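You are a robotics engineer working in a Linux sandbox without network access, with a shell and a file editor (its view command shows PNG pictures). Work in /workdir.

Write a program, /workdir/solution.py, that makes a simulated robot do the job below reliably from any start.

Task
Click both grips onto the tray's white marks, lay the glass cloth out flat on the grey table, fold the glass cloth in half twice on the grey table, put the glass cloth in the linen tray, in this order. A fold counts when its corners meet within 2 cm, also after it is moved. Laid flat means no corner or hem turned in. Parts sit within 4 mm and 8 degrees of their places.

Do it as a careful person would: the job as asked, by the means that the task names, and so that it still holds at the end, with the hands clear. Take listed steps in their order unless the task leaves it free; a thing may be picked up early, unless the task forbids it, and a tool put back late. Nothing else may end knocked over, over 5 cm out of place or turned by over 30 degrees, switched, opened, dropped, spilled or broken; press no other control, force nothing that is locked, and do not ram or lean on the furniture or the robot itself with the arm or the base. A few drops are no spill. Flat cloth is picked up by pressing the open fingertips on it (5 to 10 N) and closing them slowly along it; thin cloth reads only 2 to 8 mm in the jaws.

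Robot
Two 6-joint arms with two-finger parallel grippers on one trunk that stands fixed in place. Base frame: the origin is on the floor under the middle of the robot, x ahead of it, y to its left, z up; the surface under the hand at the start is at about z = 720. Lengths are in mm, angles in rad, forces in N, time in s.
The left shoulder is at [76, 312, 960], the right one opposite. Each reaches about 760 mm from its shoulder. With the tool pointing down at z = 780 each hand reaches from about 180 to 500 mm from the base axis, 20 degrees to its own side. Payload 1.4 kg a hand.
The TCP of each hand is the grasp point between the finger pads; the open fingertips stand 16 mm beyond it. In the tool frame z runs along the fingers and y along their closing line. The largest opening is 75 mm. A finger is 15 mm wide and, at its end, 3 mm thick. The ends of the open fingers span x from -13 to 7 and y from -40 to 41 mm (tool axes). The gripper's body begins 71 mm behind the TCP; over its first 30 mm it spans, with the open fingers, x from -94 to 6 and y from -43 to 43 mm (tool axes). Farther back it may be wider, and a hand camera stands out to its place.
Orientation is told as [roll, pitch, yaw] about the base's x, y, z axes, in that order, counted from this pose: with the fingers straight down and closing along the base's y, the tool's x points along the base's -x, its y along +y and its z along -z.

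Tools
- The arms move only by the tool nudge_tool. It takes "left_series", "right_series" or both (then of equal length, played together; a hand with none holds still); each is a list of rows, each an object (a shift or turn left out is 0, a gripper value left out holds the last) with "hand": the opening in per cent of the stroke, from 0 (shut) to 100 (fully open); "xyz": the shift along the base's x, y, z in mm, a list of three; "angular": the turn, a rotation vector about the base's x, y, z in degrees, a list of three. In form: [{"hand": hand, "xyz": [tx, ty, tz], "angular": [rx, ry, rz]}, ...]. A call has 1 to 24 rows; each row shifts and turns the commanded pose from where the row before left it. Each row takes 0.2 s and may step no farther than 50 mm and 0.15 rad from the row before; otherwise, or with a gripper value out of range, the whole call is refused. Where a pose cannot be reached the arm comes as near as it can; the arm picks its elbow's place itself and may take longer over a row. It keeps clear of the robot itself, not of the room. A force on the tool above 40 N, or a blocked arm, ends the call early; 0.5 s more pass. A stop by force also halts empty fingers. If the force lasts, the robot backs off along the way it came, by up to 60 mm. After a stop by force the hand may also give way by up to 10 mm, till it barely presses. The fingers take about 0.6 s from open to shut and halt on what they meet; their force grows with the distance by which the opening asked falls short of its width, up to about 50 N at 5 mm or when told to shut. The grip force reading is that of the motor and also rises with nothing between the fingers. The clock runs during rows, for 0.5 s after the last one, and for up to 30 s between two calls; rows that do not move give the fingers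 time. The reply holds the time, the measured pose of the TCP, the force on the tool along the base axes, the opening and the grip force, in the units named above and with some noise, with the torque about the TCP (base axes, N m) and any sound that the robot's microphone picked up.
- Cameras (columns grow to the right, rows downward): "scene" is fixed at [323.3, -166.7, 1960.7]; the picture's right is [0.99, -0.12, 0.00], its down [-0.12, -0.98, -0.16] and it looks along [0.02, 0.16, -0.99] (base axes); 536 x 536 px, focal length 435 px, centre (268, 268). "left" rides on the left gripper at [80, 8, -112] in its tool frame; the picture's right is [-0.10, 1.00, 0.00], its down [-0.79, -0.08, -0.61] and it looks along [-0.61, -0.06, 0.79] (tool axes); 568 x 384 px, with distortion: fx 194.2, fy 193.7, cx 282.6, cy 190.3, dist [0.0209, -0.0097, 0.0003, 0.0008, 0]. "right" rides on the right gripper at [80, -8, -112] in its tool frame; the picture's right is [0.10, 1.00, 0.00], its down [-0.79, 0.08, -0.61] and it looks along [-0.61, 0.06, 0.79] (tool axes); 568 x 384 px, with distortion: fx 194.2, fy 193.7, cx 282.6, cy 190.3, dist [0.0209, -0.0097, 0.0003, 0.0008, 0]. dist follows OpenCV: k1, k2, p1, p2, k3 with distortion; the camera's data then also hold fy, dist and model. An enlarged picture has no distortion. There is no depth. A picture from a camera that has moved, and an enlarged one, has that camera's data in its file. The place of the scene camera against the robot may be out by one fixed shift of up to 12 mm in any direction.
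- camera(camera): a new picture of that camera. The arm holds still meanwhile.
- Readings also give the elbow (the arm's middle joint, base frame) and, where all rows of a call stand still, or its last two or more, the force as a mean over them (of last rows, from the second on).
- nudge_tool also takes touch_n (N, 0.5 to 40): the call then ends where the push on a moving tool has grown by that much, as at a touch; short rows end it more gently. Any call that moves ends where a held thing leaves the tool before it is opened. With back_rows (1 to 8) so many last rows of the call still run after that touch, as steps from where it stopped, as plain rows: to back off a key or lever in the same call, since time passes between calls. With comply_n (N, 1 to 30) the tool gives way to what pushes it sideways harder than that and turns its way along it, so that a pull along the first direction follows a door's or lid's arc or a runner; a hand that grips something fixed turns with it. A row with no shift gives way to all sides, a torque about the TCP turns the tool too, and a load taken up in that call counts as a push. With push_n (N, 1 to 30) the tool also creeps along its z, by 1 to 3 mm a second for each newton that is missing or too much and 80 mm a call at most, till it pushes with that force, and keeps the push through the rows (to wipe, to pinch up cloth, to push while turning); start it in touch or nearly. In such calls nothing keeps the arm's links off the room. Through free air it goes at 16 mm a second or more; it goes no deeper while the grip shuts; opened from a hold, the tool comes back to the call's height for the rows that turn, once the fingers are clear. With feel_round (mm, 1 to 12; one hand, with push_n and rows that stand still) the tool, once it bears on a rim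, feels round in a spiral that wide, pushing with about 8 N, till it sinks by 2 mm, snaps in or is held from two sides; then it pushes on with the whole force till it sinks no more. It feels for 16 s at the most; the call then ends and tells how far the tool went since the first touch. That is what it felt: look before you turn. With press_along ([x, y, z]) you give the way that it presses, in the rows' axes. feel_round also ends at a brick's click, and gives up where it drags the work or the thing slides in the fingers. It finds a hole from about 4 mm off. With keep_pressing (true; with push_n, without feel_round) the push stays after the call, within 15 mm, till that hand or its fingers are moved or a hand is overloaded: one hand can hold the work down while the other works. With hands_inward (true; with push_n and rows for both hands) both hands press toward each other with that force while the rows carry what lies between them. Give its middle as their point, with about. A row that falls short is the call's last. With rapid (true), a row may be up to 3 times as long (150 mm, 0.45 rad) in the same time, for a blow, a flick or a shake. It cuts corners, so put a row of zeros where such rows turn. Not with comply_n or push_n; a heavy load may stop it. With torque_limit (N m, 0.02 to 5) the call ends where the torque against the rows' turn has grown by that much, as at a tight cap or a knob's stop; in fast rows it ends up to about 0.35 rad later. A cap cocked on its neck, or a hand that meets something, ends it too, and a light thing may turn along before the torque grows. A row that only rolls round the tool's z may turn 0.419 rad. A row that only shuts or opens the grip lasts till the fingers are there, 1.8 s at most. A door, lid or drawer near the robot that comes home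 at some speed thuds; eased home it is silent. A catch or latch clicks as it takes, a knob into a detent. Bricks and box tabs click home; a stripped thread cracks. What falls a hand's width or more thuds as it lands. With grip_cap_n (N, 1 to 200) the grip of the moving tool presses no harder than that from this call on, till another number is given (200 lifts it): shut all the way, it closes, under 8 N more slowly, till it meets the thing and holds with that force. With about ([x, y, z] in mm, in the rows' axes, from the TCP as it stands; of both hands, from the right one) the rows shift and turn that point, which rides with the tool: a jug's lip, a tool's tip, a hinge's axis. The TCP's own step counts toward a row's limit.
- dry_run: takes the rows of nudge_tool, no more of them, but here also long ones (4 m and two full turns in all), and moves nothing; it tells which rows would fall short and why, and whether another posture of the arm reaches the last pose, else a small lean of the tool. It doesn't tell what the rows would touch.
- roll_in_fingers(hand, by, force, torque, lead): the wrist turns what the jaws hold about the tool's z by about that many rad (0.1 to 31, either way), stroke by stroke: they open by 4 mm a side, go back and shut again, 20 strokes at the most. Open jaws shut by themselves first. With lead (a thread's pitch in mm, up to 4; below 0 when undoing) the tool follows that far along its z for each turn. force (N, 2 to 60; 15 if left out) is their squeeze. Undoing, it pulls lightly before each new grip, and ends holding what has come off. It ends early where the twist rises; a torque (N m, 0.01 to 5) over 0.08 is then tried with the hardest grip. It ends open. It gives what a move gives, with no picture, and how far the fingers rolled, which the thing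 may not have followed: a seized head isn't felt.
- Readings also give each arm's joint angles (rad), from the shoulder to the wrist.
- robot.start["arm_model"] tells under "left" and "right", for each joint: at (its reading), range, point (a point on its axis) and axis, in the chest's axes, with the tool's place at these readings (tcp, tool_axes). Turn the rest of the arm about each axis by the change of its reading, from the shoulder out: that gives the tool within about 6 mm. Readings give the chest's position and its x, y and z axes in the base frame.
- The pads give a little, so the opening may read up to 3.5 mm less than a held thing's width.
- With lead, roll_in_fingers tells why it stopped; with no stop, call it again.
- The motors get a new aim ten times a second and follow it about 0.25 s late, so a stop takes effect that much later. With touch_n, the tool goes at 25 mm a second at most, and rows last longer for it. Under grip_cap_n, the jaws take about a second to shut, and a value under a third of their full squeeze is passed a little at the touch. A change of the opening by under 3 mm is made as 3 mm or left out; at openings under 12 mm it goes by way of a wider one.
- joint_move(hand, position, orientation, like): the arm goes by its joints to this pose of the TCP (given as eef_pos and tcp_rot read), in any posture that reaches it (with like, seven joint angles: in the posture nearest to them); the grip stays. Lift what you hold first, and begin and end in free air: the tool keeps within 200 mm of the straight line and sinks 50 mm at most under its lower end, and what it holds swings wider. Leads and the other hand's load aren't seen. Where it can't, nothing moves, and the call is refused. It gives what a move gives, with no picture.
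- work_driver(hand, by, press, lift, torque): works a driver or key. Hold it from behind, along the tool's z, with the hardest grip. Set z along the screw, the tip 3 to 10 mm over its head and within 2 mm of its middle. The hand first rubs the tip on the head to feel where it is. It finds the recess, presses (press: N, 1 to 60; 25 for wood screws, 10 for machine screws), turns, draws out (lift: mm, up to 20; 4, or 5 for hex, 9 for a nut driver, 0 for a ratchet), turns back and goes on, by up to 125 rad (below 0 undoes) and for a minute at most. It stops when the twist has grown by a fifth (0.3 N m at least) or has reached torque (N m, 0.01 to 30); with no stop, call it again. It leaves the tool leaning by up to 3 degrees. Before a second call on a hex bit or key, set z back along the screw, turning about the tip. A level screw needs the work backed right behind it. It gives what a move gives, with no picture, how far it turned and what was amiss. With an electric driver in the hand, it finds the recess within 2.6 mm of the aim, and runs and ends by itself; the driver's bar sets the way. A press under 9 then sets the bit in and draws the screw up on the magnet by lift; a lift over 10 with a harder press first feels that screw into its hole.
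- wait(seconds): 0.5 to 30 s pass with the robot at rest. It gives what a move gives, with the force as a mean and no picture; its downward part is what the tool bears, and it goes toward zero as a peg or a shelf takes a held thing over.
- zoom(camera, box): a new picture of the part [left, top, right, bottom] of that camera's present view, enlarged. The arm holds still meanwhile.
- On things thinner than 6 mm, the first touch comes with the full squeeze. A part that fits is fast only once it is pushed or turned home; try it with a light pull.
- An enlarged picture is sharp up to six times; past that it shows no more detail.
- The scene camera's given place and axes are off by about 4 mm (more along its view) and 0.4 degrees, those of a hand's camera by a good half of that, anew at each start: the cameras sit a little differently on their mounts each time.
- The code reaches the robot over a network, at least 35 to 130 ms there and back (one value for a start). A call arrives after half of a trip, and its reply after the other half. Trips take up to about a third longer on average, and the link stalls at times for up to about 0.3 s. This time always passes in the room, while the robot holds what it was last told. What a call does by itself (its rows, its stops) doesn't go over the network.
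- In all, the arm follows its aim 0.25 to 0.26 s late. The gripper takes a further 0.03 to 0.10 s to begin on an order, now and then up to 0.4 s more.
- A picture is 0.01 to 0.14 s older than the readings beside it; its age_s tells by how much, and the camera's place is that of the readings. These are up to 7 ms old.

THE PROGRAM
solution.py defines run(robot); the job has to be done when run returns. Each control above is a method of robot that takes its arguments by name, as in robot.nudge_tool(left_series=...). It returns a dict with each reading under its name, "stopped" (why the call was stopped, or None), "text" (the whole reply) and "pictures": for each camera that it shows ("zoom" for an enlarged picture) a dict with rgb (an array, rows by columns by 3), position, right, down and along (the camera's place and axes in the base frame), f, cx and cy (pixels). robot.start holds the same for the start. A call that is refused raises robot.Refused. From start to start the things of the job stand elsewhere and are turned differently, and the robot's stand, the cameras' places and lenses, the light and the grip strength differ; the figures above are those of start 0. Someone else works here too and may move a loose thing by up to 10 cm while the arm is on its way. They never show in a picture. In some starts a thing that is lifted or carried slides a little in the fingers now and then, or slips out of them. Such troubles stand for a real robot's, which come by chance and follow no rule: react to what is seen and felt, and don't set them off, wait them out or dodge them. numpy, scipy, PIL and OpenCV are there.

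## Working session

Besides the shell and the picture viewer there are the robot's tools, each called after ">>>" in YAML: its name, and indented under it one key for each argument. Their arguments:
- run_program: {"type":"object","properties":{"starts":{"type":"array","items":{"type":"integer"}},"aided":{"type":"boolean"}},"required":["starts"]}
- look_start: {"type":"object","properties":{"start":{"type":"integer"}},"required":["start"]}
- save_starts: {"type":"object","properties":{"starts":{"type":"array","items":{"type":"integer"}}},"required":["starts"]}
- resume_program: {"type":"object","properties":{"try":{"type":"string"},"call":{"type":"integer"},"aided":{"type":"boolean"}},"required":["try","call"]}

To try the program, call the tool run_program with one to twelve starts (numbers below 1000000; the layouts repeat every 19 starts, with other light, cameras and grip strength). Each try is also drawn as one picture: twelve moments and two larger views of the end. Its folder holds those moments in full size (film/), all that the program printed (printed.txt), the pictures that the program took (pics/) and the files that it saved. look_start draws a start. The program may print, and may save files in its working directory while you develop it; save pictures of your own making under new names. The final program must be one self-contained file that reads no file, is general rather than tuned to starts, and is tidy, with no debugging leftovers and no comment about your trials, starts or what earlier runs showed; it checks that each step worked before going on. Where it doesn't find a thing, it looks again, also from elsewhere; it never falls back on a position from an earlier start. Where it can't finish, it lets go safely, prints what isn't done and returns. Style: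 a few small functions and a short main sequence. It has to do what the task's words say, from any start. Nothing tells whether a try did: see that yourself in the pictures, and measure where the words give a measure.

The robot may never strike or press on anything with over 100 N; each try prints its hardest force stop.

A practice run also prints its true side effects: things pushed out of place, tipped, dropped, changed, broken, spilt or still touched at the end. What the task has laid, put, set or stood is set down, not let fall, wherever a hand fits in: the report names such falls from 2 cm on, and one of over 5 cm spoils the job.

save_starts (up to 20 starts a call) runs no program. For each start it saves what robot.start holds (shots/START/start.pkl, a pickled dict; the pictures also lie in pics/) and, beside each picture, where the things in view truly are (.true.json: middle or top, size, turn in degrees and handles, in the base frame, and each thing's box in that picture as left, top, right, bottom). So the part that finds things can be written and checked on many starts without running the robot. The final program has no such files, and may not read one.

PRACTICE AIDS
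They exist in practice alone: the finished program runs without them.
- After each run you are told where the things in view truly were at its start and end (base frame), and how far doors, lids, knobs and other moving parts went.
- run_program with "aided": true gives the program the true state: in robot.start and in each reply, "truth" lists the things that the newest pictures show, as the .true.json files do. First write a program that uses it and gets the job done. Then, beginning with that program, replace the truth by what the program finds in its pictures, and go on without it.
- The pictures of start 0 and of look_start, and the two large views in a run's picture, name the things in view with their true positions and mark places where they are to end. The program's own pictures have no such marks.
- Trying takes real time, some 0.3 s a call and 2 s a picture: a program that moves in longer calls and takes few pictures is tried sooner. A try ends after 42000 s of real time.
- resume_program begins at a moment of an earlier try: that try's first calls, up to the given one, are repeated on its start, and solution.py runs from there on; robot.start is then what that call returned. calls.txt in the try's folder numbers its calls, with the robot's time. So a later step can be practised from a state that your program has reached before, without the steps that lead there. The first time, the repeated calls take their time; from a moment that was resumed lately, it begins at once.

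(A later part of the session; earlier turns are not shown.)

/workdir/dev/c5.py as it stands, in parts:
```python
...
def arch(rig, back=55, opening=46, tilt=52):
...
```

View /workdir/m.png

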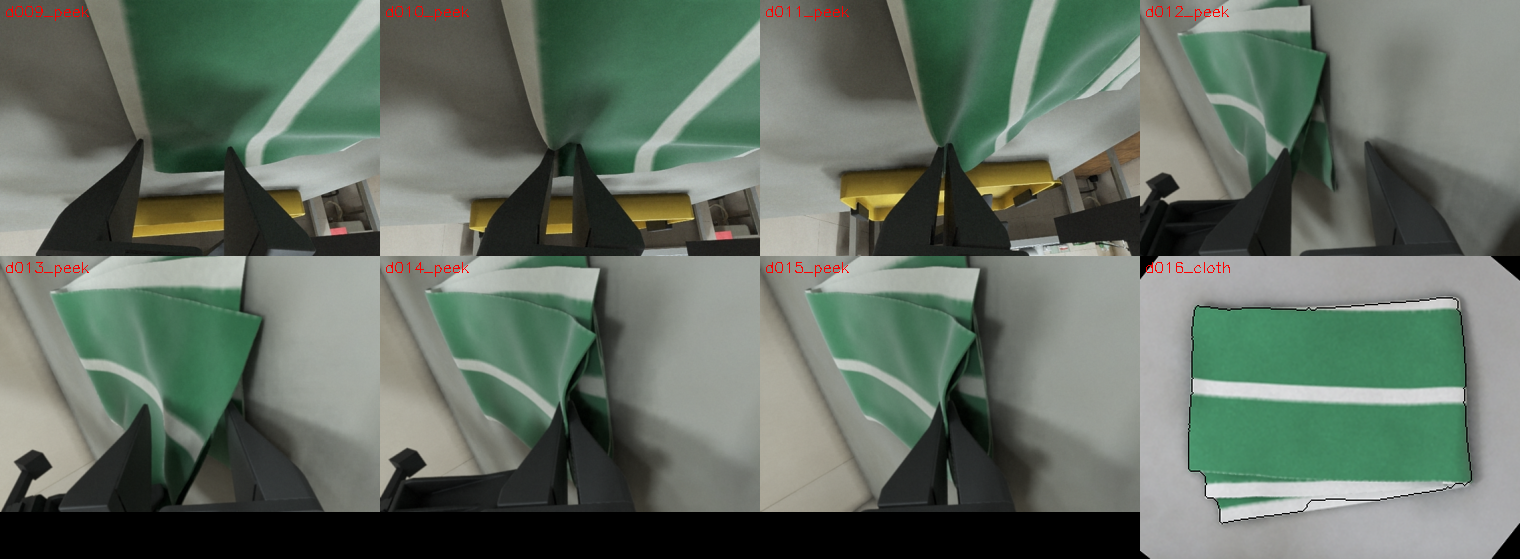

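```bash
cd /workdir
wc -l src/*.py dev/c4.py dev/c5.py dev/c6.py; cat src/0_dev.py; cat src/1_core.py
```

```text
   65 src/0_dev.py
  341 src/1_core.py
  124 src/2_vision.py
  249 src/3_tray.py
  129 src/4_see.py
  368 src/5_cloth.py
   55 src/6_main.py
   60 dev/c4.py
   33 dev/c5.py
   79 dev/c6.py
 1503 total

# DEV-BEGIN
import pickle, time, builtins
LOG = open("log.txt", "a", buffering=1) if __name__ != "__main__" else None
def print(*a, **k):
    builtins.print(*a, **k, file=LOG)
def notes(reply):
    extra = [l for l in reply["text"].split("\n") if not l.startswith(("t:", "left_", "right_", "chest", "left joints allow", "right joints allow", "stops so far"))]
    if extra: print("   note:", reply["t"], [e[:150] for e in extra])

COUNT = [0]
def save(name, image):
    COUNT[0] += 1
    cv2.imwrite(f"d{COUNT[0]:03d}_{name}.png", np.clip(image[:, :, ::-1], 0, 255).astype(np.uint8))

def show_fit(rig, hand, view, points, change, after, fitted, seen, before):
    e = rig.error(hand, rig.joints(hand)); sd = np.sqrt(np.diag(after))
    print(f"   locate#{COUNT[0] + 1}", hand, "chg", change[:3], np.degrees(change[3:]), "err", e[:3], np.degrees(e[3:]), "sd", sd[:3], np.degrees(sd[3:]), "fit", fitted, "/", seen, "chi", round(change @ np.linalg.solve(before, change), 1))
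    im = view.image.copy()
    for q in view.pixels(points)[::3]:
        if 0 <= q[0] < im.shape[1] - 1 and 0 <= q[1] < im.shape[0] - 1: im[int(q[1] + 0.5), int(q[0] + 0.5)] = (255, 0, 0)
    save("loc_" + hand, im)

def show(rig, tag, hands=HANDS):
    for h in hands:
        print(f"{tag} t={rig.now['t']} {h}", rig.pose(h).pos, "lag", rig.read(h).pos - rig.aim[h].pos, np.degrees(turn_between(rig.aim[h].rot, rig.read(h).rot)), "F", np.array(rig.now[h + "_contact_force"]), "w", rig.width(h))

def true_things(rig, name):
    return [x for x in (getattr(rig, "truth", None) or []) if x["name"] == name]

def true_corners(rig):
    for t in true_things(rig, "glass cloth"):
        c = np.array(t["own_corners"])
        print("   TRUE cloth", c.astype(int).tolist(), t["lies_open"], t["top_z"], "01,12,23,30,02,13:", np.array([norm(c[i] - c[j]) for i, j in ((0, 1), (1, 2), (2, 3), (3, 0), (0, 2), (1, 3))]), {k: v for k, v in t.items() if k not in ("name", "centre", "corners", "own_corners", "top_z", "lies_open")})
        return c

def dump(rig):
    print("STATE", rig.now["t"], repr(dict(state=np.r_[rig.calibration.state, rig.mount["left"], rig.mount["right"]].round(5).tolist())))

def true_grips(rig, tag=""):
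    trays = [t for t in true_things(rig, "linen tray") if "centre" in t]
    for g in true_things(rig, "tray grip"):
        if trays and (not tag or g["centre"][2] > 740):
            t = trays[0]; d = np.array(g["centre"]) - t["centre"]
            print("   TRUE grip", tag, "in tray", np.array([d @ heading(t["yaw"] + 90), d @ heading(t["yaw"] + 180)]), g["foot_top_z"], "yaw", wrap(g["yaw"] - t["yaw"], 180), "tilt", g["tilt"], "tray", t["centre"][:2], t["yaw"] + 90)
# DEV-END

# DEV-BEGIN
def restore(rig, state):
    rig.calibration.state = np.array(state[:15]); rig.calibration.spread *= 0.15
    if len(state) > 15: rig.mount = {"left": np.array(state[15:18]), "right": np.array(state[18:21])}
S17 = [-3e-05, -0.00263, 0.00853, -0.06736, -0.00308, 0.07092, -0.0169, 0.00509, -0.02083, -0.02843, 0.01307, 0.01047, -3.3957, -8.29311, -0.1647]
# DEV-END
# DEV-BEGIN
BOX = [150, 60, 420, 240]
def peek(rig, hands, tag=""):
    for h in hands:
        save("peek", rig.robot.zoom(camera=h, box=BOX)["pictures"]["zoom"]["rgb"])
    if not hands: save("peek", rig.look((450, -100), 420).image)
    for h in list(hands) + ["left"]:
        rig.glance(h); c = true_things(rig, "glass cloth")
        if c: break
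    c = np.array(c[0]["own_corners"]) if c else np.zeros((4, 3))
    print("   peek", tag, [rig.pose(h).pos.round().astype(int).tolist() for h in hands], "c0", c[0].astype(int), "0-3", (c[0] - c[3]).astype(int), "1-2", (c[1] - c[2]).astype(int), "0-1", (c[0] - c[1]).astype(int), "3-2", (c[3] - c[2]).astype(int))
# DEV-END
"""Click two grips onto a tray, spread a glass cloth, fold it twice and lay it in the tray.

All places are in the frame of the scene camera's picture. The hand cameras are matched against what
that picture shows, and a running estimate of the arms' joint errors turns such places into commands.
"""
import copy
from collections import namedtuple
from contextlib import suppress
from itertools import product

import cv2
import numpy as np
from scipy import ndimage
from scipy.spatial import cKDTree
from scipy.spatial.transform import Rotation

np.set_printoptions(precision=1, suppress=True, linewidth=170)  # DEV
HANDS = ("left", "right")
UP = np.array([0.0, 0.0, 1.0])
TOOL_DOWN = np.diag([-1.0, 1.0, -1.0])
TABLE = 720.0
TIP = 16.5  # from the TCP down to where the fingertips touch
STROKE = 75.0
TRUNK = 238.0  # how far ahead an upright wrist has to stay to clear the robot
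JOINT_STIFFNESS = np.array([70.0, 70.0, 70.0, 8.7, 8.7, 8.7])  # N m per rad

Pose = namedtuple("Pose", "pos rot")
norm = np.linalg.norm


class Trouble(Exception):
    """A step did not go as planned."""


# ---------------------------------------------------------------- geometry

def unit(vector):
    return np.asarray(vector, float) / (norm(vector) + 1e-12)


def turn(rotation_vector):
    return cv2.Rodrigues(np.asarray(rotation_vector, float))[0]


def turn_between(start, end):
    return Rotation.from_matrix(end @ start.T).as_rotvec()


def heading(degrees):
    return np.array([np.cos(np.radians(degrees)), np.sin(np.radians(degrees)), 0.0])


def bearing(vector):
    return np.degrees(np.arctan2(vector[1], vector[0]))


def wrap(degrees, period=360.0):
    return (degrees + period / 2) % period - period / 2


def at(place, z):
    return np.array([place[0], place[1], z], float)


def raised(pose, height):
    return Pose(pose.pos + height * UP, pose.rot)


def facing(degrees, lean=0.0):
    """The tool with its camera behind it and its fingers leaning toward a bearing; it closes across that."""
    return turn(np.radians(degrees) * UP) @ turn([0.0, -np.radians(lean), 0.0]) @ TOOL_DOWN


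# ---------------------------------------------------------------- the robot

class Arm:
    """Kinematics of one arm."""

    def __init__(self, model, chest):
        self.real = [i for i, axis in enumerate(model["axis"]) if norm(axis) > 0.5]
        self.home = np.array(model["at"])[self.real]
        self.low, self.high = np.array(model["range"])[self.real].T
        self.points = np.array(model["point"])[self.real] + chest
        self.axes = np.array([unit(model["axis"][i]) for i in self.real])
        self.tool = Pose(np.array(model["tcp"]) + chest, np.array(model["tool_axes"]).T)

    def forward(self, joints):
        """The tool's pose, and its shift and turn per rad of each joint."""
        rot, shift, points, axes = np.eye(3), np.zeros(3), [], []
        for axis, point, angle in zip(self.axes, self.points, joints - self.home):
            points.append(rot @ point + shift)
            axes.append(rot @ axis)
            step = turn(axis * angle)
            shift, rot = shift + rot @ (point - step @ point), rot @ step
        pose = Pose(rot @ self.tool.pos + shift, rot @ self.tool.rot)
        return pose, np.vstack([np.cross(axes, pose.pos - np.array(points)).T, np.array(axes).T])

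    def solve(self, pose, margin=0.0):
        """The joint angles that come nearest to a pose, and whether they reach it."""
        low, high = self.low + margin * np.array([1, 1, 5, 1, 1, 1]), self.high - margin
        scale = np.repeat([1.0, 200.0], 3)
        joints = self.home.copy()
        for _ in range(25):
            now, slopes = self.forward(joints)
            miss, slopes = scale * np.r_[pose.pos - now.pos, turn_between(now.rot, pose.rot)], scale[:, None] * slopes
            if norm(miss) < 0.3:
                return joints, True
            step = np.linalg.solve(slopes.T @ slopes + 30 * np.eye(6), slopes.T @ miss)
            joints = np.clip(joints + step * min(1.0, 0.5 / np.abs(step).max()), low, high)
        return joints, False


class Calibration:
    """A Kalman filter for both arms' joint errors and the scene camera's shift."""

    FIRST = np.radians([0.7, 0.7, 1.0, 2.5, 2.0, 2.5])
    DRIFT = np.radians([0.25, 0.25, 0.35, 0.9, 0.6, 0.6])

    def __init__(self):
        self.state = np.zeros(15)
        self.spread = np.diag(np.r_[self.FIRST, self.FIRST, 9.0, 9.0, 1.5] ** 2)
        self.posture = {}

    @staticmethod
    def effect(hand, slopes):
        blocks = [slopes * (hand == other) for other in HANDS]
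        return np.hstack(blocks + [np.eye(6, 3)])

    def error(self, hand, slopes):
        return self.effect(hand, slopes) @ self.state

    def doubt(self, hand, joints, slopes):
        """The covariance of the error at a new posture."""
        share = min(1.0, 0.1 + norm(joints - self.posture.get(hand, joints)))
        self.posture[hand] = joints
        own = np.arange(6) + 6 * HANDS.index(hand)
        self.spread[own, own] += share * self.DRIFT ** 2
        effect = self.effect(hand, slopes)
        return effect @ self.spread @ effect.T

    def learn(self, hand, slopes, change, before, after):
        gain = self.spread @ self.effect(hand, slopes).T @ np.linalg.inv(before)
        self.state += gain @ change
        self.spread -= gain @ (before - after) @ gain.T


class Rig:
    """The robot with its commanded poses, its latest readings and its calibration."""

    def __init__(self, robot):
        self.robot, self.now = robot, robot.start
        if "left_eef_pos" not in self.now:  # DEV
            self.now = robot.wait(seconds=0.5)  # DEV
        if "scene" not in robot.start["pictures"]:  # DEV
            robot.start["pictures"]["scene"] = robot.camera(camera="scene")["pictures"]["scene"]  # DEV
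        self.scene = View(robot.start["pictures"]["scene"])
        self.arms = {h: Arm(robot.start["arm_model"][h], np.array(self.now["chest position"])) for h in HANDS}
        self.aim = {h: self.read(h) for h in HANDS}
        self.trim = {h: np.zeros(6) for h in HANDS}  # what the joints' sag and friction take from a command just now
        self.jolted = set()  # hands whose command is not known well since a stop
        self.mount = {h: np.zeros(3) for h in HANDS}  # how far each camera sits off its given place, in tool axes
        self.clicks = 0
        self.calibration = Calibration()

    def read(self, hand):
        rot = Rotation.from_euler("xyz", self.now[hand + "_tcp_rot"]).as_matrix() @ TOOL_DOWN
        return Pose(np.array(self.now[hand + "_eef_pos"]), rot)

    def joints(self, hand):
        return np.array(self.now[hand + "_joint angles"])[self.arms[hand].real]

    def width(self, hand):
        return self.now[hand + "_grip_width"]

    def error(self, hand, joints):
        return self.calibration.error(hand, self.arms[hand].forward(joints)[1])

    def pose(self, hand):
        """Where the tool truly is, as far as is known."""
        read, error = self.read(hand), self.error(hand, self.joints(hand))
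        return Pose(read.pos + error[:3], turn(error[3:]) @ read.rot)

    def command(self, hand, pose, load=(0.0, 0.0, 0.0)):
        """The command that brings the tool truly to a pose, also where a load (N) acts on its fingertips."""
        arm = self.arms[hand]
        slopes = arm.forward(arm.solve(pose)[0])[1]
        torques = slopes.T @ np.r_[load, np.cross(-TIP * UP, load)] / 1000
        change = self.trim[hand] - self.calibration.error(hand, slopes) - slopes @ (torques / JOINT_STIFFNESS)
        return Pose(pose.pos + change[:3], turn(change[3:]) @ pose.rot)

    def reaches(self, hand, pose, load=(0.0, 0.0, 0.0)):
        goal = self.command(hand, pose, load)
        overhang = 42 * max(0.0, -goal.rot[0, 0]) + 105 * min(goal.rot[0, 2], 0.55)
        return goal.pos[0] - overhang > TRUNK and self.arms[hand].solve(goal, 0.08)[1]

    def play(self, rows, **options):
        """Send rows; a stop, a slip or a row that falls short is trouble."""
        for first in range(0, len(next(iter(rows.values()))), 24):
            self.now = self.robot.nudge_tool(**{h + "_series": r[first:first + 24] for h, r in rows.items()}, **options)
            notes(self.now)  # DEV
            self.clicks += any(line.startswith("heard") and ("snap" in line or "click" in line) for line in self.now["text"].splitlines())
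            if self.now["stopped"] or "out of reach" in self.now["text"]:
                self.aim.update({h: self.read(h) for h in rows})
                self.jolted.update(rows)
                raise Trouble(self.now["stopped"] or "a place is out of reach")

    def steer(self, paths, step=30.0, openings=(), **options):
        """Play paths of commanded poses, at most step mm a row, with an opening of the jaws for each pose if given."""
        rows = {h: [] for h in paths}
        for index, goals in enumerate(zip(*paths.values())):
            legs = {h: (goal.pos - self.aim[h].pos, turn_between(self.aim[h].rot, goal.rot)) for h, goal in zip(paths, goals)}
            count = int(max(max(norm(shift) / step, norm(spin) / min(0.14, 0.006 * step)) for shift, spin in legs.values())) + 1
            jaws = {"hand": 100 * openings[index] / STROKE} if len(openings) else {}
            for hand, (shift, spin) in legs.items():
                rows[hand] += [{"xyz": (shift / count).tolist(), "angular": np.degrees(spin / count).tolist(), **jaws}] * count
            self.aim.update(zip(paths, goals))
        self.play(rows, **options)

    def move(self, paths, step=30.0, load=(0.0, 0.0, 0.0), **options):
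        """Move hands together through true poses: one pose or a list of them for each."""
        paths = {h: [path] if isinstance(path, Pose) else path for h, path in paths.items()}
        self.steer({h: [self.command(h, pose, load) for pose in path] for h, path in paths.items()}, step, **options)

    def travel(self, goals):
        """Move hands through free air the way that their joints turn, rising or sinking evenly."""
        paths = {}
        for hand, goal in goals.items():
            arm, start = self.arms[hand], self.pose(hand)
            self.trim[hand] = np.zeros(6)
            if hand in self.jolted:
                self.jolted.remove(hand)
                self.aim[hand] = self.read(hand)
            first, last = arm.solve(start)[0], arm.solve(goal)[0]
            between = {share: arm.forward(first + share * (last - first))[0] for share in (0.25, 0.5, 0.75)}
            paths[hand] = [Pose(at(pose.pos, start.pos[2] + share * (goal.pos - start.pos)[2]), pose.rot) for share, pose in between.items()] + [goal]
        self.move(paths, step=48)

    def settle(self, goals, within=1.0, tries=4):
        """Go to poses in free air and work off what the soft joints fall short of them."""
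        self.move(goals, step=15)
        for _ in range(tries):
            misses = {h: np.r_[goal.pos - self.pose(h).pos, turn_between(self.pose(h).rot, goal.rot)] for h, goal in goals.items()}
            if all(norm(miss[:3]) < within and norm(miss[3:]) < 0.009 * within for miss in misses.values()):
                return
            for hand, miss in misses.items():
                self.trim[hand] += 0.9 * miss
            self.move(goals)

    def press(self, goals, force):
        """Bear down on what the tools rest on at these poses, without skidding."""
        self.move(goals, step=7, load=force * UP)

    def rests_at(self, hand, goal):
        """Correct the calibration by a tool whose fingertips both rest at a goal's height and slope; gives by how much it was off."""
        joints, pose = self.joints(hand), self.pose(hand)
        slopes = self.arms[hand].forward(joints)[1]
        before = self.calibration.doubt(hand, joints, slopes)
        felt = np.array([np.r_[UP, 0, 0, 0], np.r_[0, 0, 0, np.cross(pose.rot[:, 1], UP)]])
        miss = np.array([goal.pos[2] - pose.pos[2], goal.rot[2, 1] - pose.rot[2, 1]])
        gain = before @ felt.T @ np.linalg.inv(felt @ before @ felt.T + np.diag([0.4, 0.002]) ** 2)
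        self.calibration.learn(hand, slopes, gain @ miss, before, before - gain @ felt @ before)
        return miss

    def unload(self, hands):
        """Take the push off the tools, so that they cannot spring forward."""
        with suppress(Trouble):
            self.steer({h: [raised(self.read(h), 2)] for h in hands}, step=20)

    def jaws(self, hands, *openings, **options):
        self.play({h: [{"hand": 100 * mm / STROKE} for mm in openings] for h in hands}, **options)

    def look(self, centre, half):
        """An enlarged scene picture of a square on the table."""
        corners = self.scene.pixels([at(centre, TABLE) + 1.2 * half * heading(angle) for angle in range(0, 360, 30)])
        size = self.scene.image.shape[0]
        span = int(min(np.ptp(corners, axis=0).max(), size))
        left, top = np.clip(corners.mean(0) - span / 2, 0, size - span).astype(int).tolist()
        reply = self.robot.zoom(camera="scene", box=[left, top, left + span, top + span])
        self.truth = reply.get("truth")  # DEV
        return View(reply["pictures"]["zoom"])

    def glance(self, hand):
        """A picture of a hand's camera, placed where that camera truly is."""
        reply = self.robot.camera(camera=hand)
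        self.truth = reply.get("truth")  # DEV
        read = self.read(hand)
        view = View(reply["pictures"][hand]).moved(read.pos, np.r_[read.rot @ self.mount[hand], 0, 0, 0])
        return view.moved(read.pos, self.error(hand, self.joints(hand)))

    def sight_fingers(self, hand):
        """Learn how a camera sits on its hand from where it shows the tip of the shut fingers."""
        self.jaws([hand], 0)
        view, pose, steps = self.glance(hand), self.pose(hand), np.arange(-12, 12.1, 0.25)
        tip, across = pose.pos + pose.rot @ [5.0, 0.0, 15.3], pose.rot[:, 1]
        down = np.cross(unit(tip - view.centre), across)
        light = view.sample(tip + steps[:, None, None] * down + steps[None, :, None] * across).max(-1)
        dark = biggest(light < np.sqrt(np.percentile(light, 2) * np.median(light)))
        top = np.argmax(dark.sum(1) > 8)
        end = dark[top + 6:top + 18]
        print("   fingers", hand, steps[top], (end * steps).sum() / end.sum(), end.sum() / 48)  # DEV
        if abs(steps[top]) < 7 and 3.5 < end.sum() / 48 < 6.5:
            self.mount[hand] -= (steps[top] * down + (end * steps).sum() / end.sum() * across) @ pose.rot

    def locate(self, hand, outline, colour, blur=1.0):
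        """Correct the calibration by matching a hand's picture to a known outline; gives the corrected picture."""
        view, pose, joints = self.glance(hand), self.pose(hand), self.joints(hand)
        places, normals = borders(colour(view.image))
        clear = clear_of_fingers(view, pose, self.width(hand), places)
        slopes = self.arms[hand].forward(joints)[1]
        before = self.calibration.doubt(hand, joints, slopes)
        points, tangents = outline(view)
        change, after, fitted = align(places[clear], normals[clear], lambda change: drawn(view.moved(pose.pos, change), points, tangents), before, blur)
        show_fit(self, hand, view.moved(pose.pos, change), points, change, after, fitted, clear.sum(), before)  # DEV
        if fitted < 60 or change @ np.linalg.solve(before, change) > 45:
            raise Trouble("the hand camera does not see things where they were")
        self.calibration.learn(hand, slopes, change, before, after)
        return view.moved(pose.pos, change)



PARKED = {"left": Pose(np.array([170.0, 520.0, 960.0]), facing(30)), "right": Pose(np.array([130.0, -80.0, 1010.0]), facing(75, 25))}


def park(rig, hands=HANDS):
    """Take hands up and out of the scene camera's way."""
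    poses = {h: rig.pose(h) for h in hands}
    with suppress(Trouble):
        rig.move({h: Pose(at(pose.pos, max(pose.pos[2], 830)), pose.rot) for h, pose in poses.items()}, step=40)
    rig.travel({h: PARKED[h] for h in hands})


def let_go(rig, hands):
    """Open hands where they are, and park them."""
    opening = max(40, *(rig.width(h) for h in hands))
    for _ in range(4):
        rig.unload(hands)
        with suppress(Trouble):
            rig.jaws(hands, opening)
        if min(rig.width(h) for h in hands) > opening - 5:
            break
    park(rig, hands)
```

```bash
cd /workdir && cat src/2_vision.py; cat src/4_see.py
```

```text
# ---------------------------------------------------------------- pictures

class View:
    """A picture, freed of distortion and colour cast, with its camera."""

    def __init__(self, picture):
        self.centre = np.array(picture["position"], float)
        self.axes = np.array([picture["right"], picture["down"], picture["along"]], float).T
        self.focal = np.array([picture["f"], picture.get("fy", picture["f"])])
        self.middle = np.array([picture["cx"], picture["cy"]]) - 0.5
        rgb = picture["rgb"]
        if "dist" in picture:
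            lens = np.array([[self.focal[0], 0, self.middle[0]], [0, self.focal[1], self.middle[1]], [0, 0, 1]])
            rgb = cv2.undistort(rgb, lens, np.array(picture["dist"], float))
        image = cv2.GaussianBlur(rgb.astype(np.float32), (0, 0), 0.7)
        some = image.reshape(-1, 3)[::5]
        grey = some[(np.ptp(some, axis=1) < 0.22 * some.max(1)) & (some.max(1) > 70)]
        cast = np.median(grey / grey.mean(1, keepdims=True), axis=0) if len(grey) > 200 else np.ones(3)
        self.image = (image / cast).astype(np.float32)
        self.scored = {None: self.image}

    def moved(self, pivot, change):
        """The same picture with its camera shifted, and turned about a pivot."""
        view, spin = copy.copy(self), turn(change[3:])
        view.centre, view.axes = pivot + change[:3] + spin @ (self.centre - pivot), spin @ self.axes
        return view

    def pixels(self, points):
        local = (np.asarray(points, float) - self.centre) @ self.axes
        return local[..., :2] / np.maximum(local[..., 2:], 1.0) * self.focal + self.middle

    def sample(self, points, score=None):
        """The picture's colours, or a score of them, at a two-dimensional array of points."""
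        where = self.pixels(points).astype(np.float32)
        if score not in self.scored:
            self.scored[score] = score(self.image)
        return cv2.remap(self.scored[score], where[..., 0], where[..., 1], cv2.INTER_LINEAR)


def grid(centre, half, degrees=0.0, step=1.0):
    """Level points round a centre, out to half[0] along a bearing and half[1] across it."""
    along, across = (np.arange(-reach, reach + step / 2, step) for reach in np.broadcast_to(half, 2))
    return centre + along[:, None, None] * heading(degrees) + across[None, :, None] * heading(degrees + 90)


def greenness(image):
    return (image[..., 1] - image[..., 0]) / (image[..., 1] + image[..., 0] + 20) - 0.09


def lightness(image):
    return image.mean(-1)


def saturation(image):
    return (image[..., 1] - image[..., 2]) / (image[..., 1] + image[..., 2] + 20)


def yellow_hue(image):
    red, green, blue = np.moveaxis(image, -1, 0)
    return np.minimum(saturation(image) - 0.07, (0.4 * (green - blue) - np.abs(red - 1.08 * green)) / (green + 20))


def tray_colour(image):
    colours = image[yellow_hue(image) > 0]
    if len(colours) < 500:
        raise Trouble("the tray is not in sight")
    return np.median(colours[colours[:, 1] > 0.75 * np.percentile(colours[:, 1], 95)], axis=0)


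def yellowness(image):
    _, green, blue = tray_colour(image)
    return np.minimum(2 * yellow_hue(image), 0.4 * ((image[..., 1] - image[..., 2]) / (green - blue) - 0.4))


def darkness(image):
    return np.minimum(0.58 - image[..., 1] / tray_colour(image)[1], 0.32 - saturation(image))


def biggest(mask):
    labels, count = ndimage.label(mask)
    return labels == 1 + np.argmax(np.bincount(labels.ravel())[1:]) if count else mask


def borders(score):
    """Where a score changes sign: places as (column, row), and unit normals that point uphill."""
    inside = score > 0
    rows, cols = np.nonzero(inside & ~ndimage.binary_erosion(inside, border_value=1))
    slopes = np.gradient(cv2.GaussianBlur(np.tanh(12 * score), (0, 0), 1.5))
    normals = np.c_[slopes[1][rows, cols], slopes[0][rows, cols]]
    normals /= norm(normals, axis=1, keepdims=True) + 1e-9
    return np.c_[cols, rows] - 0.45 * normals, normals


def clear_of_fingers(view, pose, width, places):
    """Which places of a hand's picture are neither at its margin nor at the gripper."""
    tip = view.pixels(pose.pos + TIP * pose.rot[:, 2])
    across, below = (places - tip).T
    inside = (places > 5).all(1) & (places < np.array(view.image.shape[1::-1]) - 6).all(1)
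    return inside & ((below < -8) | (np.abs(across) > 0.72 * width + 20 + 1.05 * below))


def drawn(view, points, tangents):
    """An anticlockwise outline as a view shows it: places and inward normals."""
    places = view.pixels(points)
    along = view.pixels(points + tangents) - places
    return places, np.c_[along[:, 1], -along[:, 0]] / (norm(along, axis=1, keepdims=True) + 1e-9)


def align(places, normals, draw, prior, blur=1.0):
    """Fit draw(change) -> (places, normals) to seen borders: the change, its covariance, the number that fit."""
    root = np.linalg.cholesky(prior)
    guess = np.zeros(len(root))
    for gate in (40, 28, 20, 14, 10, 7, 5, 4, 3, 2.5, 2, 2):
        model, front = draw(root @ guess)
        weight = 2.0 * gate + 4
        far, near = cKDTree(np.c_[model, weight * front]).query(np.c_[places, weight * normals])
        miss = ((places - model[near]) * front[near]).sum(1)
        trust = (far < 1.5 * gate + 4) / (1 + (2.5 * miss / gate) ** 2) ** 2 / (blur * (1.0 + gate)) ** 2
        slopes = np.array([((draw(root @ guess + 0.01 * way)[0] - model)[near] * front[near]).sum(1) * 100 for way in root.T])
        certainty = (slopes * trust) @ slopes.T + np.eye(len(root))
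        guess += np.linalg.solve(certainty, (slopes * trust) @ miss - guess)
    return root @ guess, root @ np.linalg.solve(certainty, root.T), int(((np.abs(miss) < 1.5) & (far < 7)).sum())



# ---------------------------------------------------------------- seeing the cloth

CLOTH_LEVEL = TABLE + 2
LONG, SHORT = 492.0, 338.0
STRIPE, PERIOD = 14.0, 84.5  # white stripes run along the long side, the first one on its very edge

Corner = namedtuple("Corner", "score place inward hand hemmed")
Corner.__doc__ = "A corner that lies open. Looking inward along its short edge, it is on the side of that hand."


def side_of(hand):
    return 1 if hand == "left" else -1


def box_means(image, step):
    """A function that gives, for each cell, the mean over a box at given distances (mm) from it."""
    pad = int(100 / step)
    sums = cv2.integral(np.pad(image.astype(np.float32), pad, mode="edge"))

    def mean(rows, cols):
        (top, bottom), (left, right) = (sorted(round(mm / step) + pad for mm in span) for span in (rows, cols))
        part = lambda row, col: sums[row:row + image.shape[0], col:col + image.shape[1]]
        return (part(bottom, right) - part(top, right) - part(bottom, left) + part(top, left)) / ((bottom - top) * (right - left))

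    return mean


def find_corners(view, centre, half, bearings, step=2.0, by_stripe=0.5):
    """Corners of the cloth: a square green patch with bare table beyond it, told apart by the nearest stripe."""
    found = []
    for inward in bearings:
        points = grid(at(centre, CLOTH_LEVEL), half, inward, step)
        green, light = box_means(view.sample(points, greenness) > 0, step), box_means(view.sample(points, lightness) + 1, step)
        for hand in HANDS:
            way = -side_of(hand) * np.array([1, 1])
            square = (green((0, 12), way * (0, 44)) + green((0, 16), way * (0, 10)) - 1 - green((-10, 0), way * (0, 44))
                      - 2 * green((-26, -10), way * (-10, 44)) - green((-10, 16), way * (-10, 0)))
            bare = np.maximum(light((-26, -18), way * (2, 42)), light((-12, -2), way * (-12, -4)))
            hem = light((-10, -4), way * (2, 42)) / bare - 1
            stripe = green((20, 58), way * (2, 30)) - green((72, 82), way * (2, 30))
            for hemmed, score in ((True, square - 5 * np.maximum(0.09 - hem, 0)), (False, square - by_stripe * (1 - stripe) - 5 * np.maximum(hem - 0.05, 0))):
                for cell in np.argwhere((score > 0.6) & (score == ndimage.maximum_filter(score, 9))):
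                    place = points[tuple(cell)] - step / 2 * (heading(inward) + heading(inward + 90)) - hemmed * STRIPE * heading(inward)
                    found.append(Corner(score[tuple(cell)], place, wrap(inward), hand, hemmed))
    best = []
    for corner in sorted(found, key=lambda corner: -corner.score):
        if all(norm(corner.place - other.place) > 30 for other in best):
            best.append(corner)
    return best


class Cloth:
    """The cloth as the scene camera shows it."""

    def __init__(self, rig, centre=(480, -20), half=(330, 540)):
        points = grid(at(centre, CLOTH_LEVEL), half, step=3)
        green = rig.look(centre, max(half)).sample(points, greenness) > 0
        green = biggest(ndimage.binary_dilation(ndimage.binary_opening(green), iterations=4)) & green
        if green.sum() < 500:
            raise Trouble("the cloth is not in sight")
        low, high = points[green].min(0), points[green].max(0)
        self.middle, self.half = (low + high) / 2, (high - low)[:2] / 2 + 45
        self.view = rig.look(self.middle, self.half.max())
        self.points = grid(self.middle, self.half)
        self.green = self.view.sample(self.points, greenness)
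        self.mask = self.silhouette()
        save("cloth", (self.view.sample(self.points) * np.where(self.mask & ~ndimage.binary_erosion(self.mask), 0, 1)[..., None])[::-1, ::-1]); true_corners(rig)  # DEV

    def silhouette(self):
        """Green, and what is next to it and lighter than the table."""
        green = biggest(ndimage.binary_dilation(self.green > 0, iterations=10)) & (self.green > 0)
        gap, colours = ndimage.distance_transform_edt(~green), self.view.sample(self.points)
        light = lightness(colours)
        table = (gap > 22) & (np.ptp(colours, axis=2) < 0.15 * light) & (light > 0.6 * np.median(light[gap > 22]))
        ground = ndimage.gaussian_filter(light * table, 20) / (ndimage.gaussian_filter(table * 1.0, 20) + 1e-6)
        mask = ndimage.binary_closing(green | (gap < 18) & (light > 1.07 * ground), iterations=3)
        return biggest(ndimage.binary_opening(ndimage.binary_fill_holes(mask), iterations=2))

    def outline(self, view):
        """The borders of the green, for a cloth that lies level."""
        places, normals = borders(self.green)
        points = self.points[0, 0] + np.c_[places[:, ::-1], np.zeros(len(places))]
        return points, np.c_[normals[:, 0], -normals[:, 1], np.zeros(len(places))]

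    def corners(self):
        found = find_corners(self.view, self.middle, norm(self.half), range(0, 360, 6))
        print("   corners", [(round(float(k.score), 2), k.place[:2].astype(int).tolist(), int(k.inward), k.hand, k.hemmed) for k in found])  # DEV
        return found

    def flat_corners(self):
        """The near and the far corner on each hand's side, if the cloth lies flat and square to the robot."""
        corners = self.corners()
        near, far = corner_pair(corners, 0), corner_pair(corners, 180)
        if near and far:
            ring = np.array([near["left"].place, near["right"].place, far["left"].place, far["right"].place])
            sides, diagonals = norm(ring - np.roll(ring, -1, 0), axis=1), norm(ring[:2] - ring[2:], axis=1)
            area = (self.green > 0).sum() / (LONG * (SHORT - 4 * STRIPE))
            print("   flat?", sides, diagonals, round(area, 3))  # DEV
            if np.abs(sides - [LONG, SHORT] * 2).max() < 22 and np.ptp(diagonals) < 35 and area > 0.93:
                return {"left": ring[[0, 3]], "right": ring[[1, 2]]}

    def middle_line(self, near, far):
        """The ends of the line that halves the stripes, judged where these lie smoothest."""
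        points = grid((near + far) / 2, (SHORT / 2, LONG / 2 + 25), bearing(far - near))
        green = ndimage.binary_opening(self.view.sample(points, greenness) > 0, iterations=2)
        first, last = green.argmax(1), green.shape[1] - 1 - green[:, ::-1].argmax(1)
        rows = np.nonzero(green.sum(1) > 0.9 * LONG)[0]
        lengths = (last - first)[rows]
        fit = np.polyfit(rows, (first + last)[rows] / 2, 1, w=1 / (1 + ((np.percentile(lengths, 80) - lengths) / 4) ** 2))
        print("   lengths", lengths[::25], "middles", ((first + last)[rows] / 2 - np.polyval(fit, rows))[::25], np.polyval(fit, [0, SHORT]) - (green.shape[1] - 1) / 2)  # DEV
        across = heading(bearing(far - near) + 90)
        return [end + (np.polyval(fit, row) - (green.shape[1] - 1) / 2) * across for end, row in ((near, 0), (far, SHORT))]

    def box(self):
        """The middle, the sides (long one first) and the bearing of the smallest rectangle round the green."""
        centre, size, angle = cv2.minAreaRect(self.points[ndimage.binary_opening(self.green > 0, iterations=2)][:, :2].astype(np.float32))
        return at(centre, CLOTH_LEVEL), sorted(size)[::-1], wrap(angle + 90 * (size[0] < size[1]), 180)


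def corner_pair(corners, degrees):
    """The corners of a long edge for both hands, where the cloth lies beyond that edge toward a bearing."""
    turned = [corner for corner in corners if abs(wrap(corner.inward - degrees)) < 50]
    for first in turned:
        for second in turned:
            apart = (first.place - second.place) @ heading(degrees + 90) * side_of(first.hand)
            if first.score > 0.8 and first.hand != second.hand and first.hemmed == second.hemmed and apart > 150:
                return {first.hand: first, second.hand: second}
```

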